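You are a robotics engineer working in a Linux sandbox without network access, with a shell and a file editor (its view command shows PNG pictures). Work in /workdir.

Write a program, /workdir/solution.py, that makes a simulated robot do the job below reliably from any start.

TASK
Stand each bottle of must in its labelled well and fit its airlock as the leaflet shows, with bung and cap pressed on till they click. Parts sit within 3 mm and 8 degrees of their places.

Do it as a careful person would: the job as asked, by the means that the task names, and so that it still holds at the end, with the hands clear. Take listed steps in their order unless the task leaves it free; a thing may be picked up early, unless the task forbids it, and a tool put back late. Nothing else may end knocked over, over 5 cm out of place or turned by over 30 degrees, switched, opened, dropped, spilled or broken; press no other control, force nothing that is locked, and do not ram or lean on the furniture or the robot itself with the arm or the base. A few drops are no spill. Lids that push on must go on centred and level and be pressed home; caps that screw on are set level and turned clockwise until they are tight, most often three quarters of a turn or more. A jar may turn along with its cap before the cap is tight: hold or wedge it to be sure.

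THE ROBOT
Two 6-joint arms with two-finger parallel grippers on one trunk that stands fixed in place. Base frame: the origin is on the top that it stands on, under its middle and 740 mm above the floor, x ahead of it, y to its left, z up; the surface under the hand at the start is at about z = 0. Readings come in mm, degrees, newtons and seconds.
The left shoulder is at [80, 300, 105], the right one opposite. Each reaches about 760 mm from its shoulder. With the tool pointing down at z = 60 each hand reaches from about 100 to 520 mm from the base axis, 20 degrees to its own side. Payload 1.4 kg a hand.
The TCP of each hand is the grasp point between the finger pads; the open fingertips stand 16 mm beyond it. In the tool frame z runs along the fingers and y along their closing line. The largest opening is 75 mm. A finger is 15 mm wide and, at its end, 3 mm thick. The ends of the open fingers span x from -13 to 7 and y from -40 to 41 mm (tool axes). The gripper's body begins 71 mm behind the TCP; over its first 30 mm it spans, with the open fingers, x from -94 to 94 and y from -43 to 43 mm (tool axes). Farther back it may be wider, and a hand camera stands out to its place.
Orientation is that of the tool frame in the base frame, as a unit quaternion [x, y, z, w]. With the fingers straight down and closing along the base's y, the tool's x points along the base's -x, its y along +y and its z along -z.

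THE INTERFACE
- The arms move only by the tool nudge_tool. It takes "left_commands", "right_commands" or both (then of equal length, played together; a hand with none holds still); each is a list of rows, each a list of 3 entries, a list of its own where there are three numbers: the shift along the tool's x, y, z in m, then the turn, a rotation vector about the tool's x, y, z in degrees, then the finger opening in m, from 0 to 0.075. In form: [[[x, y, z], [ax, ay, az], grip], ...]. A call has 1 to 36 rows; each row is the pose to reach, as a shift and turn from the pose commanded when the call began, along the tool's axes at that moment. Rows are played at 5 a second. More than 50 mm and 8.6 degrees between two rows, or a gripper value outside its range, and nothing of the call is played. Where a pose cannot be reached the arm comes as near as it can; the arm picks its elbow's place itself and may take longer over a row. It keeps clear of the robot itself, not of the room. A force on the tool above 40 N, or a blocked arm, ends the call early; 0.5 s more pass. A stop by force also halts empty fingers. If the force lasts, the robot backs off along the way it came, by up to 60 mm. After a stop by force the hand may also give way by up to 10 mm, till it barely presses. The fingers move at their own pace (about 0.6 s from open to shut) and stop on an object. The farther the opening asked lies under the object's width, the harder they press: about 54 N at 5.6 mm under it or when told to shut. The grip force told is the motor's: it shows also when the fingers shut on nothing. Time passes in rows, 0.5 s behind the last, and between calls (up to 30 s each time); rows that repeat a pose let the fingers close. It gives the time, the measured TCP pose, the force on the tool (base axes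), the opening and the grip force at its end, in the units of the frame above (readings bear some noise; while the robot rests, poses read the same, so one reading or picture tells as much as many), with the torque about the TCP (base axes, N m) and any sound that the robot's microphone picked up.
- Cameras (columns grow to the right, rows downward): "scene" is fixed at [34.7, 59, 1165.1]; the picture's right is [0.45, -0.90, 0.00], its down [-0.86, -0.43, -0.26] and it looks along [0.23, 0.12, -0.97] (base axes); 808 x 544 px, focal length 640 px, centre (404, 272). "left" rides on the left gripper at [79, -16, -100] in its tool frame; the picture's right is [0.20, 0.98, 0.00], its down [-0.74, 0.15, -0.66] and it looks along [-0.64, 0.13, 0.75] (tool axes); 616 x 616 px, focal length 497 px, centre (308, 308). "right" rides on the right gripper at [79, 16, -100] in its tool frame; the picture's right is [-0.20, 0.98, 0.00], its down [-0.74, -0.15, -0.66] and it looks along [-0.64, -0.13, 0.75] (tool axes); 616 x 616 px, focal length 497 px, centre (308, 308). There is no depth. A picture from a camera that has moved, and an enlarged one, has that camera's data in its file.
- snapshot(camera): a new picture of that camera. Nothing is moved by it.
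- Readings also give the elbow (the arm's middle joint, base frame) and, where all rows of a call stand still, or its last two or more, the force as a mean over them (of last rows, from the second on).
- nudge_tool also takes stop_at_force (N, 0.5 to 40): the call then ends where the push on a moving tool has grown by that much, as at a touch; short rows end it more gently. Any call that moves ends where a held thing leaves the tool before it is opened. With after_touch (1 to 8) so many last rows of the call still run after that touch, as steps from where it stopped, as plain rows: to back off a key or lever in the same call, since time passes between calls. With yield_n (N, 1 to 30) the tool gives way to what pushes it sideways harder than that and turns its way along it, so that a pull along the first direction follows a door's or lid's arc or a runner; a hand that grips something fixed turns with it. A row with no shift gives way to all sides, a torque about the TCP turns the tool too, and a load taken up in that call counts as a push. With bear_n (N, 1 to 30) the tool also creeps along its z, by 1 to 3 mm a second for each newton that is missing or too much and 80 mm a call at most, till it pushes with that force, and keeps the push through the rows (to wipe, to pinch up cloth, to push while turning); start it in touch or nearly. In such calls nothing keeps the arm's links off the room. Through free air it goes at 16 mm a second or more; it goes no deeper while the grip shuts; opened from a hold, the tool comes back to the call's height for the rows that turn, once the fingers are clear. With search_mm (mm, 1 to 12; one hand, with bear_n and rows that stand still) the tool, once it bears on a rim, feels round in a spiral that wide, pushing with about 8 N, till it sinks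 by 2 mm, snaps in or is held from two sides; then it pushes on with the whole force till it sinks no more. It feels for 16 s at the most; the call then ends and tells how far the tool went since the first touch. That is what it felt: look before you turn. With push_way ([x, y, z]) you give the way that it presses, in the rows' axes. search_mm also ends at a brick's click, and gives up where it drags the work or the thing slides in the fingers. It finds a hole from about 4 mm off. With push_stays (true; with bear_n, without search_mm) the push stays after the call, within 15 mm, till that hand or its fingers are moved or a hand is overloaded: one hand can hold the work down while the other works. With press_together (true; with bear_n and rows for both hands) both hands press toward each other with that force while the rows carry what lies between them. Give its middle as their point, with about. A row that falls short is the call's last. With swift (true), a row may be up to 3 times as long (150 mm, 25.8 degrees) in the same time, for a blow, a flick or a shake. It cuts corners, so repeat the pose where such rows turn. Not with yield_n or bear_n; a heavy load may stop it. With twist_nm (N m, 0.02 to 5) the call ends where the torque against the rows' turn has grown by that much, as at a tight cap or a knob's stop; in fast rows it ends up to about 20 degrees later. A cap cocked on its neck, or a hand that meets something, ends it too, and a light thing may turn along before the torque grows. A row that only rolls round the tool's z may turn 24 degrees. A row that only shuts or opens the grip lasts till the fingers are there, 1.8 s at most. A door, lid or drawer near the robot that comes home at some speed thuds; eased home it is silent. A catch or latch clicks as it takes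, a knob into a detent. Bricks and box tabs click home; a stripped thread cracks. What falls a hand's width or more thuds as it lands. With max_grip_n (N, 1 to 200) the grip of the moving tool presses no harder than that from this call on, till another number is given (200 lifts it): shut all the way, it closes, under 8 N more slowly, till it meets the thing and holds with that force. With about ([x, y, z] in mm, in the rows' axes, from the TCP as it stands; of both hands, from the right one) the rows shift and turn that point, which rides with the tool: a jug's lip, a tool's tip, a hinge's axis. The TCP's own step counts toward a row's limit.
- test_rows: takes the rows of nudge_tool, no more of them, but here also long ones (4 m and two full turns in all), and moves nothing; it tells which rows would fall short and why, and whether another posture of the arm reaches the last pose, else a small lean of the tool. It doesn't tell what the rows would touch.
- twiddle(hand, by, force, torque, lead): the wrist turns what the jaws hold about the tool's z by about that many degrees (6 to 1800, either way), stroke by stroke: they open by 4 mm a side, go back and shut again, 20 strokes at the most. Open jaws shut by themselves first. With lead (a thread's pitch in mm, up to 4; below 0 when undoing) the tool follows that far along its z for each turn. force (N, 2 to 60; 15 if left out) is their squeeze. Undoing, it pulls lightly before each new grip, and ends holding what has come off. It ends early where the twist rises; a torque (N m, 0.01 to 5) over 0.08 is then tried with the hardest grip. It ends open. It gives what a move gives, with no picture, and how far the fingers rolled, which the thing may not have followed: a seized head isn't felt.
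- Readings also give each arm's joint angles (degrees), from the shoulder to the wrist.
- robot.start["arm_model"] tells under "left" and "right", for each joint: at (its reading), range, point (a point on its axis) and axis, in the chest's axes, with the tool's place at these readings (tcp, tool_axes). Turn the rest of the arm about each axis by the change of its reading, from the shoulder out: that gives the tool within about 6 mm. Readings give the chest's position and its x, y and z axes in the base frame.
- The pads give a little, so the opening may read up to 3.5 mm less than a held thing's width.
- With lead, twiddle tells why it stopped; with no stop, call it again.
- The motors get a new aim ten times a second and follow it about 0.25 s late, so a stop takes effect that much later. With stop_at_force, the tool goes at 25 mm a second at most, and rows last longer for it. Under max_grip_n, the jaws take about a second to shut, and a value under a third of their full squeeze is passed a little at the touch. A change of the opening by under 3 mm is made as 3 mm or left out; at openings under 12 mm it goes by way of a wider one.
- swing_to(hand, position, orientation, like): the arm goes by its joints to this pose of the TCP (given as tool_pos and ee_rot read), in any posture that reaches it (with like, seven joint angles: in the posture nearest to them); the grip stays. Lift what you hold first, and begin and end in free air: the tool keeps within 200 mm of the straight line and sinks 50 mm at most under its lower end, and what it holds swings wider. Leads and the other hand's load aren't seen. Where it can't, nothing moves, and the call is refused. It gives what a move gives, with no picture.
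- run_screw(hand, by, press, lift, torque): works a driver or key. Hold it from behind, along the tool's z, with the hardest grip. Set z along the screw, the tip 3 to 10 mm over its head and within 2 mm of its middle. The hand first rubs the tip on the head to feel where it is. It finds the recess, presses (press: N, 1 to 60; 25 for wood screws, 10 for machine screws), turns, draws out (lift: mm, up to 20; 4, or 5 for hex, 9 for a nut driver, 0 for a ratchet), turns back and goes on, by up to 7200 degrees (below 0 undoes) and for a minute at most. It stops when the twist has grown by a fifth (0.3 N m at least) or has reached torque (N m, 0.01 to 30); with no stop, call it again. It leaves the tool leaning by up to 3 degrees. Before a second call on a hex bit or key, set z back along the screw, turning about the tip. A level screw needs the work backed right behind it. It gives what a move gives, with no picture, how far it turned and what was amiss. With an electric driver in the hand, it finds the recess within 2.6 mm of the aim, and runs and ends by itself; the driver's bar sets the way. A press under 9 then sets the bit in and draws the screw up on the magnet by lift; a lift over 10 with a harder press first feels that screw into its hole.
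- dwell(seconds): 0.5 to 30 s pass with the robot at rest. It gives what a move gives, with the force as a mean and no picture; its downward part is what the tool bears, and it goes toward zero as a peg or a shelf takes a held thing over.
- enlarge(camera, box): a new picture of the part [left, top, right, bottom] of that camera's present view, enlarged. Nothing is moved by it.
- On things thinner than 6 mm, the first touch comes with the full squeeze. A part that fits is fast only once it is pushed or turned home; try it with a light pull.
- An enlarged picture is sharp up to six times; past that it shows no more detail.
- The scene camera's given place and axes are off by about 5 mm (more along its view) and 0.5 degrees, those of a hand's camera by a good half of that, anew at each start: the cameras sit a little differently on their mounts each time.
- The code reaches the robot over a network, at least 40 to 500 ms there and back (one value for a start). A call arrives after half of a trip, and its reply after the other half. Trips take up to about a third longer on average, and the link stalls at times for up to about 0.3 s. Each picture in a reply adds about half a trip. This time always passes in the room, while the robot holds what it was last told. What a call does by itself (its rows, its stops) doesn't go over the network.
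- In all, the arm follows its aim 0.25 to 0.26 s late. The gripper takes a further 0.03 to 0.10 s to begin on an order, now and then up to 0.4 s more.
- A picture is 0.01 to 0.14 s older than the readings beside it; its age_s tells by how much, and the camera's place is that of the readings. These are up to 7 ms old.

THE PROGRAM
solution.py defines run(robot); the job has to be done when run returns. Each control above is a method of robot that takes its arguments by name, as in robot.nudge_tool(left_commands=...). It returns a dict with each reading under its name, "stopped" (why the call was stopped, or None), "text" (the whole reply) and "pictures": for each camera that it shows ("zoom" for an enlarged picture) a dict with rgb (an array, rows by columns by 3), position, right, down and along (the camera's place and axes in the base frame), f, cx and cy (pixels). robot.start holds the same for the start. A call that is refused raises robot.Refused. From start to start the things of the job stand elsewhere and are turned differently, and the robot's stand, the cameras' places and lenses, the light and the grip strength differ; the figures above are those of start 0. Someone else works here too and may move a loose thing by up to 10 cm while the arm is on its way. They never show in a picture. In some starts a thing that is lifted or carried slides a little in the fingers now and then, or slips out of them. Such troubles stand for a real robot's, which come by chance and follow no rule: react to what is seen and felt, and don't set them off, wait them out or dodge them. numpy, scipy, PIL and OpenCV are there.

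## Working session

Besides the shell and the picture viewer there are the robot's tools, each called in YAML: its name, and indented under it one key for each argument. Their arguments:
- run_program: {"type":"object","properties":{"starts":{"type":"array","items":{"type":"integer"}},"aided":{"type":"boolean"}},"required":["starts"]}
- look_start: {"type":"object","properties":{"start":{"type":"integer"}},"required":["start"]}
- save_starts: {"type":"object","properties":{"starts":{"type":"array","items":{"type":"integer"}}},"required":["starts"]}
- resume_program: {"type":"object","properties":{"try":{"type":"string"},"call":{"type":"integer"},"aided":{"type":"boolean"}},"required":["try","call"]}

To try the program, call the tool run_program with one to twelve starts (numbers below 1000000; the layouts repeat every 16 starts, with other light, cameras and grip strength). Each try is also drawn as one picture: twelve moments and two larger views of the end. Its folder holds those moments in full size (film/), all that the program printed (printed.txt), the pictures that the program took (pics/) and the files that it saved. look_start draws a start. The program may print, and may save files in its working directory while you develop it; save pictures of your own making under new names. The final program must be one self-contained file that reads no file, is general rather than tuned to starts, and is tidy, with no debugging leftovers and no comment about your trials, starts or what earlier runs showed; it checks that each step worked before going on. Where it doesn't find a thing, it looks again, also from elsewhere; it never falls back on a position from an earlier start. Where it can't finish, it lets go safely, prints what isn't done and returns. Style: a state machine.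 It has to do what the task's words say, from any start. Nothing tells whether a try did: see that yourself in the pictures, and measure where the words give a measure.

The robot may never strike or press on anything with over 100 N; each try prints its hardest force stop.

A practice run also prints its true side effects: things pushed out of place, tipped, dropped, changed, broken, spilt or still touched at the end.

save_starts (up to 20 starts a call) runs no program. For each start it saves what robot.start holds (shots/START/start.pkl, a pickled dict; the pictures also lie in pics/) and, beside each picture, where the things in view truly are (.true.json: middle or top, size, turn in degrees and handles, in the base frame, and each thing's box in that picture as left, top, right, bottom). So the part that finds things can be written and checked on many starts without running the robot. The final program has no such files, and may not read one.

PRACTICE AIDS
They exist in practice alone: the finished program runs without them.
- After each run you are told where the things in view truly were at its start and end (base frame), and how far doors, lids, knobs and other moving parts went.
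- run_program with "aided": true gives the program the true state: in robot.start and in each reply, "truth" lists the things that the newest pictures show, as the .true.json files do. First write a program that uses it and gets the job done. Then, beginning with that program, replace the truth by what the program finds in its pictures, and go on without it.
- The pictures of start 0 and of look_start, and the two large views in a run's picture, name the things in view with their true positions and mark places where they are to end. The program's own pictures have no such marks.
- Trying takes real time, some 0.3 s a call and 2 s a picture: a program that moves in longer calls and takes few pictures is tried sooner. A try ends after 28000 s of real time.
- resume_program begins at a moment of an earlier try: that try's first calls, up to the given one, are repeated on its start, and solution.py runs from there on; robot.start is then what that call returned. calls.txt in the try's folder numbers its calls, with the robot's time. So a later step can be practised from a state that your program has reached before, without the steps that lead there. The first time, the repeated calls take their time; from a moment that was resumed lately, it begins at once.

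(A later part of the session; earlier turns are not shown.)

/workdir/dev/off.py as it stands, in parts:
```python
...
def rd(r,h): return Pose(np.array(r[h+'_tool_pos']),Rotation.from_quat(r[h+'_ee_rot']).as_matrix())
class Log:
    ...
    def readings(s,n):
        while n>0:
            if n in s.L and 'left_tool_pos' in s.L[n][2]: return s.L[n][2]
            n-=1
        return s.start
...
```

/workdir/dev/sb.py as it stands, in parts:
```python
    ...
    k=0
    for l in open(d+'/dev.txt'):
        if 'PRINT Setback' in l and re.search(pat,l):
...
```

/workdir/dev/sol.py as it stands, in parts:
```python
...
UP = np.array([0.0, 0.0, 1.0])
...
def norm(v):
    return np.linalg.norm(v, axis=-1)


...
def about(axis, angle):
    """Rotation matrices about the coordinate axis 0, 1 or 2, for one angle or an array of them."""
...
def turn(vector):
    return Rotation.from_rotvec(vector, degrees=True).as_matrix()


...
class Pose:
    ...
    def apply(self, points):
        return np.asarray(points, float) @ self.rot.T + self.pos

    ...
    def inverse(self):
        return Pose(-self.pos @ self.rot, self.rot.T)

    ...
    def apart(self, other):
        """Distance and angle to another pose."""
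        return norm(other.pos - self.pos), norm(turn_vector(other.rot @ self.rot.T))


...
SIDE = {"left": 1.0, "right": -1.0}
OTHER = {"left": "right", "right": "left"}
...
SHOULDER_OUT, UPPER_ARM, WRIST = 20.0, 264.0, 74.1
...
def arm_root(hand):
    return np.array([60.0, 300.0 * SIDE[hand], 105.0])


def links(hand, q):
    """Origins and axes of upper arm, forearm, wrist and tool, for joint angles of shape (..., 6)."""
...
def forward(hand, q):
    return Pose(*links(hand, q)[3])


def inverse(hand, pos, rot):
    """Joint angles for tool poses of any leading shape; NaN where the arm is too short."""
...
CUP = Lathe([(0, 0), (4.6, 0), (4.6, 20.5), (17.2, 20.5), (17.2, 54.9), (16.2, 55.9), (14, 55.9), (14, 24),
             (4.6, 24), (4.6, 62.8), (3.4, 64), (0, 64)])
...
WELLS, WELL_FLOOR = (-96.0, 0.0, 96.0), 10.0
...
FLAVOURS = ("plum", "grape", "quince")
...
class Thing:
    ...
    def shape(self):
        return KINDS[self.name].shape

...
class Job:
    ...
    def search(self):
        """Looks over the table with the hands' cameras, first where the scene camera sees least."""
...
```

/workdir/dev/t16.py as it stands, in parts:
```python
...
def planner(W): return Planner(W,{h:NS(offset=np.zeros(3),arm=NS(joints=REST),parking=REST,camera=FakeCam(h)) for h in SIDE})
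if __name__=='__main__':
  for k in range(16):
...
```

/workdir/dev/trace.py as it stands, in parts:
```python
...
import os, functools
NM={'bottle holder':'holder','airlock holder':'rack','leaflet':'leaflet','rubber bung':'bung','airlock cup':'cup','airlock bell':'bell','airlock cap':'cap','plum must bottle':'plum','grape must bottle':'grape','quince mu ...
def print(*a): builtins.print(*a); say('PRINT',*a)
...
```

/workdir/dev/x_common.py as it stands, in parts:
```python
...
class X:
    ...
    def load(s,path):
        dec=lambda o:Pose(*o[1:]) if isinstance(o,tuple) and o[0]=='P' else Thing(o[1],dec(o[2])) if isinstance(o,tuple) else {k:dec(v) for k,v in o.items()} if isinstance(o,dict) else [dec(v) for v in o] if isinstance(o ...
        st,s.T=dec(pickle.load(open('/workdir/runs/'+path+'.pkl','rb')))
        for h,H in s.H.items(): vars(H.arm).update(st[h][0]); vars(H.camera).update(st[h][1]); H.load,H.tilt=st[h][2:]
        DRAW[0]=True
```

View /workdir/v/a.png

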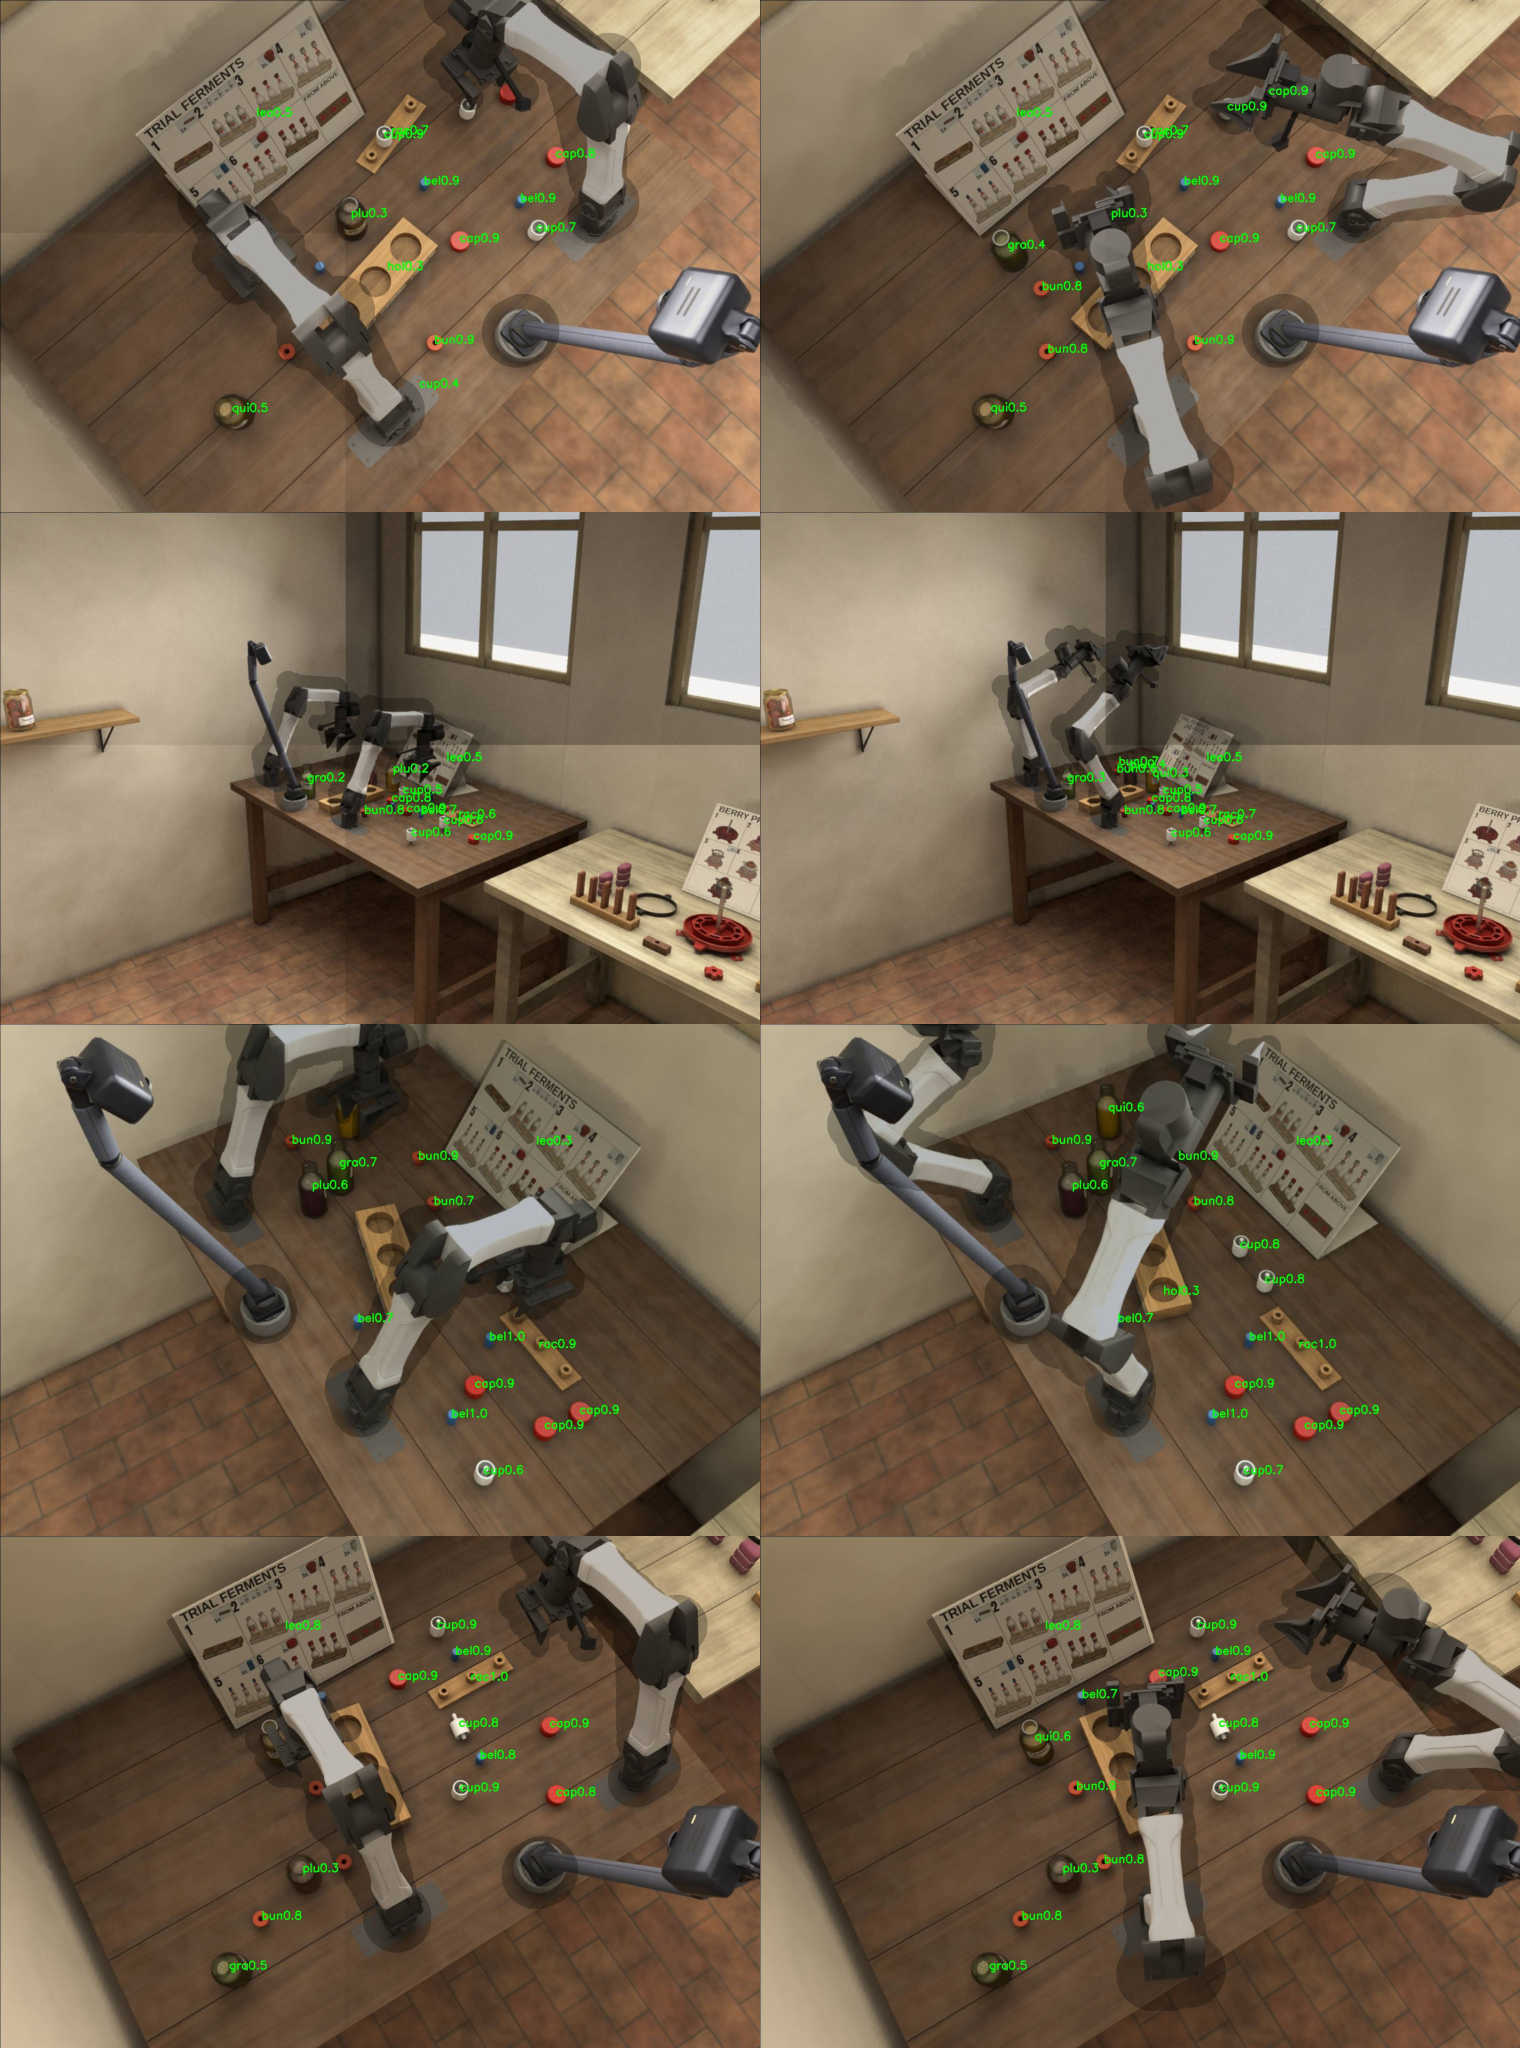

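```bash
cd /workdir && python3 - <<'E'
import pickle,glob,re,numpy as np
seen={}
for f in glob.glob('shots/*/start.pkl'): seen[int(f.split('/')[1])]=pickle.load(open(f,'rb'))
for f in glob.glob('runs/*/log.pkl'):
    s=int(re.search(r'start(\d+)',f).group(1))
    if s not in seen: seen[s]=pickle.load(open(f,'rb'))[0]
import json
for s in sorted(seen):
    p=seen[s]['pictures']['scene']; pos=np.array(p['position']); d=np.linalg.norm(pos-[300,0,0])
    print(s,pos.round().astype(int),'f%d'%p['f'],p['rgb'].shape[1::-1],'px/mm %.2f el %d'%(p['f']/d,np.degrees(np.arcsin(pos[2]/d))),end=' | ' if s%2==0 else '\n')
print(json.load(open('runs/022_start35/pics/000_scene.json')))
E
ls shots | tr '\n' ' '
```

```text
0 [  35   59 1165] f640 (808, 544) px/mm 0.54 el 76 | 1 [  57  181 1070] f474 (808, 544) px/mm 0.43 el 74
2 [  -3  -17 1093] f726 (808, 544) px/mm 0.64 el 74 | 3 [-94 -21 626] f341 (808, 544) px/mm 0.46 el 57
4 [-110 -512  984] f526 (808, 544) px/mm 0.45 el 56 | 5 [-222  522  806] f724 (808, 544) px/mm 0.66 el 47
6 [ -52  242 1104] f682 (808, 544) px/mm 0.58 el 68 | 7 [ 171  112 1126] f609 (808, 544) px/mm 0.54 el 81
8 [ -60 -157 1049] f604 (808, 544) px/mm 0.54 el 69 | 9 [  48 -179 1100] f548 (808, 544) px/mm 0.48 el 74
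10 [  96  136 1143] f578 (808, 544) px/mm 0.49 el 77 | 11 [ 131 -196 1120] f551 (808, 544) px/mm 0.48 el 76
12 [  52 -125 1123] f618 (808, 544) px/mm 0.53 el 76 | 13 [  47 -106 1177] f616 (808, 544) px/mm 0.51 el 76
14 [ 76 343 992] f574 (808, 544) px/mm 0.54 el 67 | 15 [ 100  191 1205] f569 (808, 544) px/mm 0.46 el 77
16 [ 43 666 943] f503 (808, 544) px/mm 0.43 el 52 | 17 [-193 -872 1567] f747 (808, 544) px/mm 0.40 el 57
18 [ -64 -392  943] f582 (808, 544) px/mm 0.54 el 60 | 19 [-103  350  945] f747 (808, 544) px/mm 0.69 el 60
20 [-94  -9 623] f352 (808, 544) px/mm 0.48 el 57 | 21 [   1 -173 1128] f747 (808, 544) px/mm 0.63 el 72
22 [  66  190 1147] f679 (808, 544) px/mm 0.57 el 75 | 23 [ 147  253 1124] f568 (808, 544) px/mm 0.49 el 75
24 [  88 -114 1091] f538 (808, 544) px/mm 0.48 el 77 | 25 [ 46 485 977] f464 (808, 544) px/mm 0.41 el 60
26 [-127  185 1075] f638 (808, 544) px/mm 0.54 el 66 | 27 [   6 -383 1418] f683 (808, 544) px/mm 0.46 el 71
28 [ 139  -20 1143] f652 (808, 544) px/mm 0.57 el 81 | 29 [-274  111 1447] f747 (808, 544) px/mm 0.48 el 68
30 [  50   33 1121] f574 (808, 544) px/mm 0.50 el 77 | 31 [-85  30 641] f310 (808, 544) px/mm 0.42 el 58
32 [-368 -652  534] f685 (808, 544) px/mm 0.64 el 29 | 33 [ 162  255 1071] f492 (808, 544) px/mm 0.44 el 74
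34 [   7  373 1429] f747 (808, 544) px/mm 0.50 el 71 | 36 [-202 -778 1216] f711 (808, 544) px/mm 0.47 el 52 | 37 [ -56 -151 1111] f747 (808, 544) px/mm 0.64 el 70
38 [-278 -536  483] f716 (808, 544) px/mm 0.77 el 31 | 39 [ -87  426 1409] f725 (808, 544) px/mm 0.48 el 67
44 [ 152   -3 1144] f505 (808, 544) px/mm 0.44 el 82 | {'position': [-1414.7, -2358.4, 1090.5], 'right': [0.7807, -0.6249, 0.0], 'down': [-0.2051, -0.2563, -0.9446], 'along': [0.5902, 0.7375, -0.3283], 'f': 747.3, 'cx': 404.0, 'cy': 272.0, 'age_s': 0.037}
0 1 10 11 12 13 14 15 2 3 4 5 6 7 8 9 
```

save_starts:
  starts: [100,101,102,103,104,105,106,107,108,109,110,111,112,113,114,115,116,117,118,119]

```text
shots/100: start.pkl, pics/000_scene.true.json, pics/000_right.true.json, pics/000_left.true.json
shots/101: start.pkl, pics/000_scene.true.json, pics/000_right.true.json, pics/000_left.true.json
shots/102: start.pkl, pics/000_scene.true.json, pics/000_right.true.json, pics/000_left.true.json
shots/103: start.pkl, pics/000_scene.true.json, pics/000_right.true.json, pics/000_left.true.json
shots/104: start.pkl, pics/000_scene.true.json, pics/000_right.true.json, pics/000_left.true.json
shots/105: start.pkl, pics/000_scene.true.json, pics/000_right.true.json, pics/000_left.true.json
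shots/106: start.pkl, pics/000_scene.true.json, pics/000_right.true.json, pics/000_left.true.json
shots/107: start.pkl, pics/000_scene.true.json, pics/000_right.true.json, pics/000_left.true.json
shots/108: start.pkl, pics/000_scene.true.json, pics/000_right.true.json, pics/000_left.true.json
shots/109: start.pkl, pics/000_scene.true.json, pics/000_right.true.json, pics/000_left.true.json
shots/110: start.pkl, pics/000_scene.true.json, pics/000_right.true.json, pics/000_left.true.json
shots/111: start.pkl, pics/000_scene.true.json, pics/000_right.true.json, pics/000_left.true.json
shots/112: start.pkl, pics/000_scene.true.json, pics/000_right.true.json, pics/000_left.true.json
shots/113: start.pkl, pics/000_scene.true.json, pics/000_right.true.json, pics/000_left.true.json
shots/114: start.pkl, pics/000_scene.true.json, pics/000_right.true.json, pics/000_left.true.json
shots/115: start.pkl, pics/000_scene.true.json, pics/000_right.true.json, pics/000_left.true.json
shots/116: start.pkl, pics/000_scene.true.json, pics/000_right.true.json, pics/000_left.true.json
shots/117: start.pkl, pics/000_scene.true.json, pics/000_right.true.json, pics/000_left.true.json
shots/118: start.pkl, pics/000_scene.true.json, pics/000_right.true.json, pics/000_left.true.json
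shots/119: start.pkl, pics/000_scene.true.json, pics/000_right.true.json, pics/000_left.true.json
```

save_starts:
  starts: [120,121,122,123,124,125,126,127,128,129,130,131,132,133,134,135,136,137,138,139]

```text
shots/120: start.pkl, pics/000_scene.true.json, pics/000_right.true.json, pics/000_left.true.json
shots/121: start.pkl, pics/000_scene.true.json, pics/000_right.true.json, pics/000_left.true.json
shots/122: start.pkl, pics/000_scene.true.json, pics/000_right.true.json, pics/000_left.true.json
shots/123: start.pkl, pics/000_scene.true.json, pics/000_right.true.json, pics/000_left.true.json
shots/124: start.pkl, pics/000_scene.true.json, pics/000_right.true.json, pics/000_left.true.json
shots/125: start.pkl, pics/000_scene.true.json, pics/000_right.true.json, pics/000_left.true.json
shots/126: start.pkl, pics/000_scene.true.json, pics/000_right.true.json, pics/000_left.true.json
shots/127: start.pkl, pics/000_scene.true.json, pics/000_right.true.json, pics/000_left.true.json
shots/128: start.pkl, pics/000_scene.true.json, pics/000_right.true.json, pics/000_left.true.json
shots/129: start.pkl, pics/000_scene.true.json, pics/000_right.true.json, pics/000_left.true.json
shots/130: start.pkl, pics/000_scene.true.json, pics/000_right.true.json, pics/000_left.true.json
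shots/131: start.pkl, pics/000_scene.true.json, pics/000_right.true.json, pics/000_left.true.json
shots/132: start.pkl, pics/000_scene.true.json, pics/000_right.true.json, pics/000_left.true.json
shots/133: start.pkl, pics/000_scene.true.json, pics/000_right.true.json, pics/000_left.true.json
shots/134: start.pkl, pics/000_scene.true.json, pics/000_right.true.json, pics/000_left.true.json
shots/135: start.pkl, pics/000_scene.true.json, pics/000_right.true.json, pics/000_left.true.json
shots/136: start.pkl, pics/000_scene.true.json, pics/000_right.true.json, pics/000_left.true.json
shots/137: start.pkl, pics/000_scene.true.json, pics/000_right.true.json, pics/000_left.true.json
shots/138: start.pkl, pics/000_scene.true.json, pics/000_right.true.json, pics/000_left.true.json
shots/139: start.pkl, pics/000_scene.true.json, pics/000_right.true.json, pics/000_left.true.json
```

save_starts:
  starts: [140,141,142,143,144,145,146,147,148,149,150,151,152,153,154,155,156,157,158,159]

```text
shots/140: start.pkl, pics/000_scene.true.json, pics/000_right.true.json, pics/000_left.true.json
shots/141: start.pkl, pics/000_scene.true.json, pics/000_right.true.json, pics/000_left.true.json
shots/142: start.pkl, pics/000_scene.true.json, pics/000_right.true.json, pics/000_left.true.json
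shots/143: start.pkl, pics/000_scene.true.json, pics/000_right.true.json, pics/000_left.true.json
shots/144: start.pkl, pics/000_scene.true.json, pics/000_right.true.json, pics/000_left.true.json
shots/145: start.pkl, pics/000_scene.true.json, pics/000_right.true.json, pics/000_left.true.json
shots/146: start.pkl, pics/000_scene.true.json, pics/000_right.true.json, pics/000_left.true.json
shots/147: start.pkl, pics/000_scene.true.json, pics/000_right.true.json, pics/000_left.true.json
shots/148: start.pkl, pics/000_scene.true.json, pics/000_right.true.json, pics/000_left.true.json
shots/149: start.pkl, pics/000_scene.true.json, pics/000_right.true.json, pics/000_left.true.json
shots/150: start.pkl, pics/000_scene.true.json, pics/000_right.true.json, pics/000_left.true.json
shots/151: start.pkl, pics/000_scene.true.json, pics/000_right.true.json, pics/000_left.true.json
shots/152: start.pkl, pics/000_scene.true.json, pics/000_right.true.json, pics/000_left.true.json
shots/153: start.pkl, pics/000_scene.true.json, pics/000_right.true.json, pics/000_left.true.json
shots/154: start.pkl, pics/000_scene.true.json, pics/000_right.true.json, pics/000_left.true.json
shots/155: start.pkl, pics/000_scene.true.json, pics/000_right.true.json, pics/000_left.true.json
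shots/156: start.pkl, pics/000_scene.true.json, pics/000_right.true.json, pics/000_left.true.json
shots/157: start.pkl, pics/000_scene.true.json, pics/000_right.true.json, pics/000_left.true.json
shots/158: start.pkl, pics/000_scene.true.json, pics/000_right.true.json, pics/000_left.true.json
shots/159: start.pkl, pics/000_scene.true.json, pics/000_right.true.json, pics/000_left.true.json
```

save_starts:
  starts: [160,161,162,163,164,165,166,167,168,169,170,171,172,173,174,175,176,177,178,179]

```text
shots/160: start.pkl, pics/000_scene.true.json, pics/000_right.true.json, pics/000_left.true.json
shots/161: start.pkl, pics/000_scene.true.json, pics/000_right.true.json, pics/000_left.true.json
shots/162: start.pkl, pics/000_scene.true.json, pics/000_right.true.json, pics/000_left.true.json
shots/163: start.pkl, pics/000_scene.true.json, pics/000_right.true.json, pics/000_left.true.json
shots/164: start.pkl, pics/000_scene.true.json, pics/000_right.true.json, pics/000_left.true.json
shots/165: start.pkl, pics/000_scene.true.json, pics/000_right.true.json, pics/000_left.true.json
shots/166: start.pkl, pics/000_scene.true.json, pics/000_right.true.json, pics/000_left.true.json
shots/167: start.pkl, pics/000_scene.true.json, pics/000_right.true.json, pics/000_left.true.json
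shots/168: start.pkl, pics/000_scene.true.json, pics/000_right.true.json, pics/000_left.true.json
shots/169: start.pkl, pics/000_scene.true.json, pics/000_right.true.json, pics/000_left.true.json
shots/170: start.pkl, pics/000_scene.true.json, pics/000_right.true.json, pics/000_left.true.json
shots/171: start.pkl, pics/000_scene.true.json, pics/000_right.true.json, pics/000_left.true.json
shots/172: start.pkl, pics/000_scene.true.json, pics/000_right.true.json, pics/000_left.true.json
shots/173: start.pkl, pics/000_scene.true.json, pics/000_right.true.json, pics/000_left.true.json
shots/174: start.pkl, pics/000_scene.true.json, pics/000_right.true.json, pics/000_left.true.json
shots/175: start.pkl, pics/000_scene.true.json, pics/000_right.true.json, pics/000_left.true.json
shots/176: start.pkl, pics/000_scene.true.json, pics/000_right.true.json, pics/000_left.true.json
shots/177: start.pkl, pics/000_scene.true.json, pics/000_right.true.json, pics/000_left.true.json
shots/178: start.pkl, pics/000_scene.true.json, pics/000_right.true.json, pics/000_left.true.json
shots/179: start.pkl, pics/000_scene.true.json, pics/000_right.true.json, pics/000_left.true.json
```

```bash
cd /workdir && python3 - <<'E'
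import pickle,glob,re,numpy as np,cv2
rows=[]
for s in range(100,180):
    st=pickle.load(open('shots/%d/start.pkl'%s,'rb')); p=st['pictures']['scene']; pos=np.array(p['position']); d=np.linalg.norm(pos-[300,0,0])
    rows.append((np.degrees(np.arcsin(pos[2]/d)),s,pos.round().astype(int),p['f']/d,p['rgb'],st['pictures']['left']['f'],st['left_tool_pos']))
rows.sort(key=lambda r:r[0])
print(' '.join('%d'%r[0] for r in rows)); print(' '.join('%.2f'%v for v in sorted(r[3] for r in rows)))
print('hand f',min(r[5] for r in rows),max(r[5] for r in rows))
ims=[]
for r in rows[:20]:
    im=cv2.resize(r[4][...,::-1],(380,256),interpolation=cv2.INTER_AREA); cv2.putText(im,'%d %s'%(r[1],r[2]),(3,14),0,.5,(0,255,255),1); ims.append(im)
cv2.imwrite('v/a.png',np.vstack([np.hstack(ims[i:i+4]) for i in range(0,20,4)]))
E
```

```text
15 16 36 43 49 50 54 54 56 59 60 66 68 69 69 69 69 70 70 70 70 70 70 71 71 71 71 71 71 71 72 72 72 73 73 73 73 73 74 74 74 74 74 74 75 75 75 75 75 75 76 76 76 76 76 76 76 77 77 77 77 77 77 77 78 78 78 78 78 78 78 78 78 79 79 79 80 80 81 82
0.37 0.39 0.41 0.41 0.42 0.43 0.43 0.43 0.43 0.43 0.44 0.45 0.45 0.45 0.46 0.46 0.46 0.47 0.48 0.48 0.48 0.48 0.48 0.48 0.48 0.48 0.48 0.49 0.49 0.49 0.49 0.49 0.49 0.49 0.49 0.49 0.49 0.49 0.49 0.50 0.50 0.50 0.50 0.50 0.50 0.50 0.50 0.51 0.51 0.51 0.51 0.51 0.52 0.52 0.52 0.53 0.53 0.53 0.53 0.54 0.55 0.55 0.56 0.57 0.57 0.57 0.58 0.59 0.59 0.59 0.62 0.62 0.63 0.63 0.63 0.63 0.63 0.64 0.64 0.66
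hand f 496.7 496.7
```

View /workdir/v/a.png

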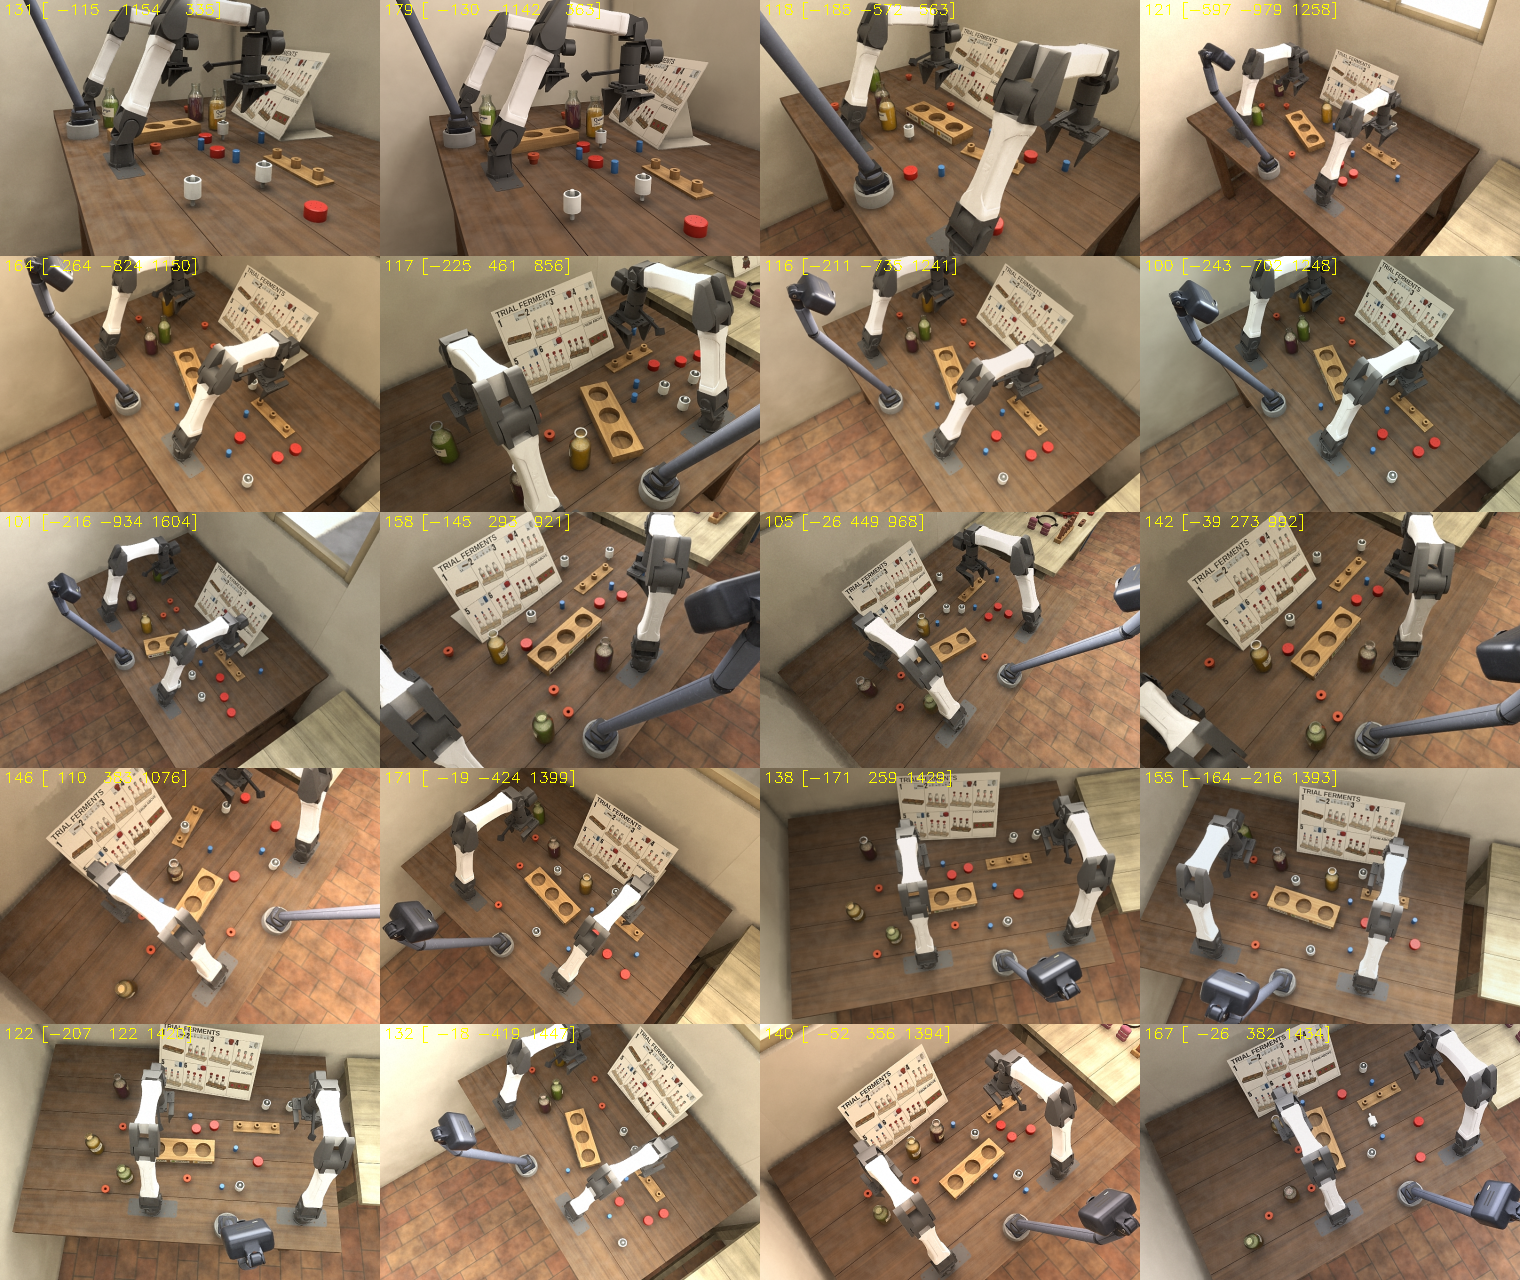

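```bash
cd /workdir && cat > dev/t17.py <<'E'
from off import *
import re,sv
from scipy.optimize import least_squares
def data(run,lay):
    L=Log(run); T=sv.LAY[str(lay)]; H=[u for u in T if u['name']=='bottle holder'][0]; hp=Pose(np.array(H['centre'])*[1,1,0],about(2,H['yaw']))
    true={'BOTTLE':[],'BUNG':[],'CUP':[],'BELL':[],'CAP':[],'HOLDER':[hp.pos+38*UP]}
    for u in T:
        n=sv.NM[u['name']]; c=np.array(u['centre'])
        if n in FLAVOURS: true['BOTTLE'].append(c+(106.5-71)*UP)
        elif n.upper() in true and n!='holder' and c[2]>u['size'][2]/2-1 and u.get('tilt',0)<10: true[n.upper()].append(c)
    below={'BOTTLE':116.5,'BUNG':150,'~CUP':144+42,'HOLDER':None}
    out={'left':[],'right':[]}; state=''; fits=[]; shut=False
    for l in open(L.dir+'/dev.txt'):
        n=int(l[1:l.index(']')]) if l[0]=='[' else 0
        if 'STATE' in l: state=l.split()[2]; shut=False
        if ' shut ' in l: shut=True
        m=re.search(r'fit (\S+) s(\S+) v(\S+) at \[(.*?)\] lean \[(.*?)\]',l)
        if not m: continue
        nm,s,v=m[1],float(m[2]),float(m[3]); p=np.array(m[4].split(),float); lean=np.array(m[5].split(),float); first=not fits or fits[-1]!=n; fits.append(n)
        if s<(.55 if 'BOTTLE' in nm else .75): continue
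        h=L.L[n][1]['camera']; r=L.readings(n); tool=rd(r,h); q=inverse(h,tool.pos,tool.rot)
        if state=='fetch' and not shut: c=true.get(nm,[])
        elif nm=='HOLDER': c=true[nm]
        elif state=='carry' and not first and nm in below: c=[hp.apply([w,0,below[nm]]) for w in WELLS]
        else: continue
        if not len(c): continue
        d=norm(np.array(c)-p)
        if d.min()>45: continue
        if out[h] and abs(out[h][-1][0]-q).max()<12: continue
        a=np.radians(lean); out[h].append((q,p,np.append(a,np.sqrt(1-a@a)),c[d.argmin()],n,nm,state))
    return out
def torques(h,q):
    (sh,up),(el,fo),(pv,wr),(tcp,tool)=links(h,q); side=SIDE[h]
    com=tcp+tool@[-40,0,-110]; g=-UP
    ax=[-side*UP,up[:,1],up[:,1],up[:,1],-side*wr[:,0],-side*tool[:,2]]; wrist=pv+WRIST*wr[:,2]
    pts=[arm_root(h),sh,el,pv,wrist,wrist]
    ms=[(1.0,com,5),(.4,wrist,3),(.9,(el+pv)/2,2),(1.0,(sh+el)/2,1)]
    return np.array([sum(m*np.cross(c-pts[j],g)@ax[j] for m,c,k in ms if j<=k) for j in range(6)])/100
def resid(h,D,dq,rot=np.zeros(3)):
    R=[]
    for q,p,a,c,*_ in D:
        E=forward(h,q+dq(q))@Pose(np.zeros(3),turn(rot))@forward(h,q).inverse()
        R.append(np.concatenate([E.apply(p)-c,np.degrees((E.rot@a)[:2])]))
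    return np.array(R)
if __name__=='__main__':
  for run,lay in (('021',12),('022_start33',1),('022_start36',4),('022_start32',0)):
    for h,D in data(run,lay).items():
        if len(D)<6: continue
        W=np.array([1,1,1,2.5,2.5]); raw=resid(h,D,lambda q:0)
        a=least_squares(lambda x:np.append((resid(h,D,lambda q:x)*W).ravel(),x/3),np.zeros(6),loss='soft_l1')
        b=least_squares(lambda x:np.append((resid(h,D,lambda q:x[:6]+x[6:12]*torques(h,q))*W).ravel(),x/2),np.zeros(12),loss='soft_l1')
        f=lambda R:np.sqrt((R**2).mean(0)).round(1)
        print(run,h,len(D),'raw',f(raw),'\n   off',a.x,f(resid(h,D,lambda q:a.x)),'\n   flex',b.x[:6],b.x[7:],f(resid(h,D,lambda q:b.x[:6]+b.x[6:]*torques(h,q))))
E
python3 dev/t17.py
```

```text
021 left 23 raw [2.1 4.  2.2 1.2 1.2] 
   off [-0.51  0.15 -0.03  0.45 -0.49  2.03] [1.5 2.4 1.1 0.5 0.3] 
   flex [-0.59 -0.47  0.09 -0.5  -0.73  1.71] [ 0.06  0.04  0.93  1.54 -0.01] [1.8 1.7 0.9 0.4 0.3]
021 right 23 raw [3.5 5.5 8.  2.1 1.6] 
   off [ 1.3  -1.16  0.52 -1.16  1.92  3.11] [3.3 2.9 3.1 0.6 0.3] 
   flex [ 0.97 -2.7   0.2  -0.57  1.48  2.28] [ 0.18  0.18 -0.86  1.11  0.04] [2.2 3.1 1.7 0.4 0.4]
022_start33 left 26 raw [5.3 8.6 5.7 2.3 2.1] 
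   off [-0.93  0.11  0.48  0.77 -1.41  2.41] [2.7 4.9 2.4 0.5 0.6] 
   flex [-1.04 -0.74 -0.7   0.34 -1.65  2.4 ] [0.08 0.3  0.35 2.27 0.05] [2.9 4.1 2.  0.4 0.6]
022_start33 right 19 raw [ 6.8  9.6 10.3  2.6  2.1] 
   off [ 0.97 -2.13  2.06 -3.14  0.68  2.24] [4.7 4.9 4.8 0.4 0.4] 
   flex [ 0.97 -4.3   3.49 -3.99  0.63  2.14] [ 0.26 -0.21  1.2   0.86  0.02] [3.7 5.7 1.9 0.5 0.4]
022_start36 left 9 raw [4.4 3.  2.1 1.7 1.6] 
   off [-0.87 -0.48  0.45 -0.03 -2.23 -0.27] [2.7 1.3 2.4 1.4 0.4] 
   flex [-0.76 -1.6   1.69 -0.52 -1.95  0.11] [ 0.12 -0.12  0.11  0.09  0.  ] [2.7 1.2 1.8 1.3 0.5]
022_start36 right 10 raw [10.7  7.2  6.1  2.9  5. ] 
   off [-0.66 -1.96  2.26 -1.9  -2.62  6.02] [3.1 3.5 4.1 0.3 0.2] 
   flex [-1.04 -3.65 -0.04 -0.7  -3.86  4.52] [ 0.21  0.41 -1.13  6.04 -0.03] [2.9 3.4 1.4 0.4 0.4]
```

```bash
cd /workdir && cat > dev/t18.py <<'E'
from off import *
for run,h in (('022_start37','right'),('022_start34','right'),('022_start33','left')):
    L=Log(run); k=0
    for n,(c,a,r) in L.L.items():
        if r.get('stopped') and k<2:
            k+=1; p=L.readings(n-1); rows=a[h+'_commands']
            print(run,n,len(rows),r['stopped'][:40],'\n  before',p[h+'_joint angles'],p[h+'_contact_force'],'\n  after',r[h+'_joint angles'],r[h+'_tool_pos'],r[h+'_contact_force'],'other',r[OTHER[h]+'_joint angles'],'\n  last row',np.array(rows[-1][0])*1000,np.array(rows[-1][1]))
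E
python3 dev/t18.py; python3 - <<'E'
import cv2,numpy as np,glob
a=cv2.imread(sorted(glob.glob('/workdir/runs/022_start37/film/*'))[-1]); b=cv2.imread(sorted(glob.glob('/workdir/runs/022_start34/film/*'))[-1])
cv2.imwrite('/workdir/v/a.png',np.hstack([cv2.resize(i,(760,512)) for i in (a,b)]))
E
grep -E "push|text" runs/022_start33/dev.txt | sed -n '1,30p' | cut -c1-70 | tr '\n' '|'
```

```text
022_start37 47 35 stopped in row 35 (right hand): the arm  
  before [67.1, -27.8, 0.0, 113.5, 71.1, 101.9, -9.6] [-0.1, 0.5, -0.1] 
  after [0.1, -60.1, 0.0, 160.1, -70.4, 90.5, 0.6] [259.8, -300.5, 440.3] [-0.2, -0.3, 0.7] other [0.1, -14.8, 0.0, 34.7, 50.2, 89.7, -0.5] 
  last row [  33.13 -197.03 -242.6 ] [  80.92 -100.39   21.5 ]
022_start37 48 2 stopped in row 2 (right hand): the arm w 
  before [0.1, -60.1, 0.0, 160.1, -70.4, 90.5, 0.6] [-0.2, -0.3, 0.7] 
  after [0.1, -60.1, 0.0, 160.1, -70.4, 90.5, 0.6] [259.8, -300.5, 440.3] [0.5, -0.8, -0.3] other [0.1, -14.8, 0.0, 34.7, 50.2, 89.7, -0.6] 
  last row [0. 0. 0.] [0. 0. 0.]
022_start34 259 6 stopped in row 6 (right hand): the arm w 
  before [0.6, -16.1, 0.0, 37.0, 49.2, 90.0, 0.6] [-0.3, -1.2, -0.1] 
  after [0.4, -14.8, 0.0, 34.5, 49.7, 89.9, 0.1] [279.0, -298.4, 654.6] [-0.8, -1.2, -2.4] other [-0.6, -61.3, 0.0, 159.6, -69.4, 89.4, 0.3] 
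  last row [ 0.38 -2.15  2.29] [ 0.4   0.27 -0.73]
022_start33 383 4 stopped in row 4 (left hand): the arm wa 
  before [54.3, -14.0, 0.0, 121.3, 17.1, 92.4, -1.3] [-0.2, -0.3, 13.8] 
  after [54.2, -14.3, 0.0, 121.2, 16.4, 92.6, -1.3] [291.1, -6.1, 178.7] [-0.1, 0.8, 2.9] other [-0.7, -15.6, 0.0, 35.6, 49.8, 89.4, 0.1] 
  last row [22.32 -0.41  2.21] [0.07 4.88 0.2 ]
022_start33 409 4 stopped in row 4 (left hand): the arm wa 
  before [54.1, -14.4, 0.0, 122.0, 16.4, 91.6, -1.8] [0.3, 0.2, 13.9] 
  after [53.9, -14.6, 0.0, 121.9, 15.6, 91.7, -1.8] [290.5, -5.8, 177.3] [0.3, 0.3, 2.6] other [-0.7, -15.6, 0.0, 35.6, 49.8, 89.4, 0.1] 
  last row [22.57 -0.39  2.1 ] [0.07 4.89 0.17]
[287]   push 8.0 [-1.3, -0.6, 6.0] 30.0|[290]   push 12.0 [-1.5, 0.1, 10.4] 30.0|[291]   push 15.0 [-1.4, 0.6, 12.1] 30.0|[292]   push 18.0 [-0.2, -0.3, 15.2] 30.0|[293]   push 21.0 [-1.3, 0.0, 17.7] 30.0|[294]    text: None ['heard: snap']|[294]   push 24.0 [-0.9, -1.1, 16.9] 30.0|[295]   push 12.0 [-1.5, -0.7, 10.1] 30.0|[296]   push 1.0 [-0.8, 0.2, -3.0] 30.0|[333]   push 8.0 [0.7, -0.5, 8.1] 31.0|[336]   push 12.0 [0.4, -0.2, 12.5] 31.0|[337]   push 15.0 [-1.4, 0.5, 13.7] 31.0|[338]   push 18.0 [-1.1, 0.3, 17.8] 31.0|[339]    text: None ['heard: snap']|[339]   push 21.0 [-1.6, 0.5, 19.1] 31.0|[340]   push 10.5 [-2.3, 1.3, 8.3] 31.0|[341]   push 1.0 [0.3, -0.8, 2.8] 31.0|[378]   push 8.0 [-0.2, 0.5, 7.8] 30.0|[381]   push 12.0 [-0.6, 0.3, 11.3] 30.0|[382]   push 15.0 [-0.2, -0.3, 13.8] 30.0|[383]    text: stopped in row 4 (left hand): the arm was blocked; the |[384]    text: None ['stops so far: 1']|[385]    text: None ['stops so far: 1']|[386]    text: None ['stops so far: 1']|[388]    text: None ['stops so far: 1']|[389]    text: None ['stops so far: 1']|[390]    text: None ['stops so far: 1']|[392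]    text: None ['stops so far: 1']|[393]    text: None ['stops so far: 1']|[394]    text: None ['stops so far: 1']|
```

View /workdir/v/a.png

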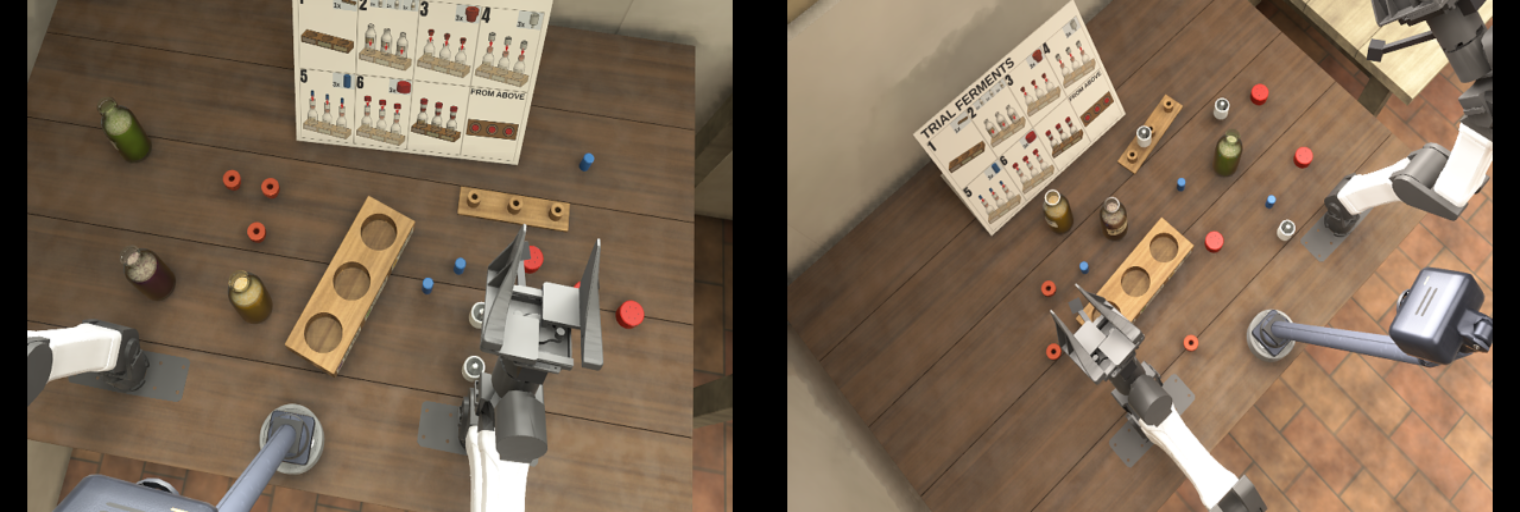

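```bash
cd /workdir && cat > dev/t18.py <<'E'
from off import *
def aims(L,h):
    "commanded pose after each call"
    aim=rd(L.start,h); out={}
    for n,(c,a,r) in L.L.items():
        rows=a.get(h+'_commands')
        if rows:
            P=[aim@Pose(np.array(w[0])*1000,turn(w[1])) for w in rows]; out[n]=P; aim=rd(r,h) if r['stopped'] else P[-1]
    return out
if __name__=='__main__':
  for run,h,ns in (('022_start37','right',(47,48,49,50)),('022_start34','right',(259,)),('022_start33','left',(293,294,381,382,383,409))):
    L=Log(run); A=aims(L,h)
    for n in ns:
        if n not in A: continue
        r=L.L[n][2]; m=rd(r,h); P=A[n][-1]
        print(run,n,'t',r['time_s'],'dt %.1f'%(r['time_s']-L.readings(n-1)['time_s']),len(A[n]),bool(r['stopped']),'apart',np.round(P.apart(m),1),'dq',inverse(h,P.pos,P.rot)-inverse(h,m.pos,m.rot))
  L=Log('022_start37'); print([l for l in L.L[48][2]['text'].split('\n') if not l.startswith(('left_','chest'))]); print(L.L[48][1])
  for run in ('021','022_start33','022_start36'):
    L=Log(run)
    for h in SIDE:
        A=aims(L,h); v=sorted([(*np.round(A[n][-1].apart(rd(L.L[n][2],h)),1).tolist(),n,bool(L.L[n][2]['stopped'])) for n in A],reverse=True); print(run,h,v[:7])
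E
python3 dev/t18.py
```

```text
022_start37 47 t 90.8 dt 9.2 35 True apart [2.2 0.4] dq [-0.01  0.22  0.06  0.07 -0.14 -0.05]
022_start37 48 t 92.6 dt 1.8 2 True apart [0. 0.] dq [0. 0. 0. 0. 0. 0.]
022_start37 49 t 94.3 dt 1.7 2 True apart [0. 0.] dq [0. 0. 0. 0. 0. 0.]
022_start37 50 t 96.2 dt 1.9 2 True apart [0.1 0. ] dq [ 0.   -0.    0.02 -0.02  0.    0.  ]
022_start34 259 t 565.5 dt 2.5 6 True apart [4.9 1.2] dq [-0.34  0.45 -0.44  0.96  0.07 -0.44]
022_start33 293 t 614.2 dt 1.7 4 False apart [63.6 16.4] dq [0.21 3.27 4.25 8.84 0.45 0.1 ]
022_start33 294 t 615.9 dt 1.7 4 False apart [71.4 18.6] dq [ 0.05  3.71  4.71 10.17  0.28  0.19]
022_start33 381 t 788.6 dt 1.7 4 False apart [89.2 18.5] dq [-0.41  3.17  3.49 11.77  0.28 -0.22]
022_start33 382 t 790.4 dt 1.8 4 False apart [110.3  23. ] dq [-0.41  3.74  4.49 14.73  0.21 -0.25]
022_start33 383 t 792.5 dt 2.1 4 True apart [137.3  29.1] dq [-0.37  4.9   5.4  18.76  0.12 -0.19]
022_start33 409 t 839.5 dt 2.1 4 True apart [129.3  27.1] dq [-0.35  4.08  5.19 17.84  0.57  0.12]
['time_s: 92.6', 'right_tool_pos: [259.8, -300.5, 440.3]', 'right_ee_rot: [0.005, 0.256, 0.005, 0.967]', 'right_contact_force: [0.5, -0.8, -0.3]', 'right_mean force: [0.12, -0.01, -0.32]', 'right_moment: [0.01, 0.02, 0.0]', 'right_opening: 75.0', 'right_grasp_force: 0.1', 'right_joint angles: [0.1, -60.1, 0.0, 160.1, -70.4, 90.5, 0.6]', 'right_elbow: [-149.0, -300.0, 235.9]', "right joints allow a turn about the tool's z of: [70.0, -70.0]", 'stops so far: 2', 'stopped in row 2 (right hand): the arm was blocked; the commanded pose is now the measured one']
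{'right_commands': [[[0.0, 0.0, 0.0], [0.0, 0.0, 0.0], 0.075], [[0.0, 0.0, 0.0], [0.0, 0.0, 0.0], 0.075]], 'max_grip_n': 200}
021 left [(119.9, 26.8, 288, False), (107.9, 23.8, 287, False), (107.1, 25.3, 243, False), (96.2, 22.5, 242, False), (94.7, 20.3, 286, False), (85.4, 19.7, 241, False), (79.4, 16.9, 285, False)]
021 right [(93.0, 23.7, 891, False), (83.5, 20.9, 890, False), (79.5, 19.2, 938, False), (78.8, 20.2, 845, False), (74.0, 18.3, 889, False), (69.2, 17.4, 844, False), (67.8, 16.2, 937, False)]
022_start33 left [(137.3, 29.1, 383, True), (135.0, 28.3, 453, True), (129.3, 27.1, 409, True), (128.1, 27.4, 432, True), (110.3, 23.0, 382, False), (105.3, 21.9, 452, False), (102.5, 21.2, 408, False)]
022_start33 right [(73.6, 18.6, 1044, False), (67.9, 16.3, 909, False), (62.2, 15.5, 1043, False), (55.9, 13.2, 908, False), (50.5, 12.5, 1042, False), (47.0, 9.3, 676, False), (37.8, 8.9, 907, False)]
022_start36 left [(117.9, 26.8, 587, False), (107.3, 23.8, 586, False), (95.1, 20.6, 585, False), (83.3, 16.9, 235, False), (80.7, 17.2, 584, False), (73.5, 16.7, 633, False), (66.3, 13.9, 583, False)]
022_start36 right [(76.4, 19.2, 680, False), (67.3, 16.5, 679, False), (56.8, 13.6, 678, False), (46.2, 11.1, 677, False), (39.6, 9.6, 681, False), (33.3, 6.1, 274, False), (30.9, 7.0, 674, False)]
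```

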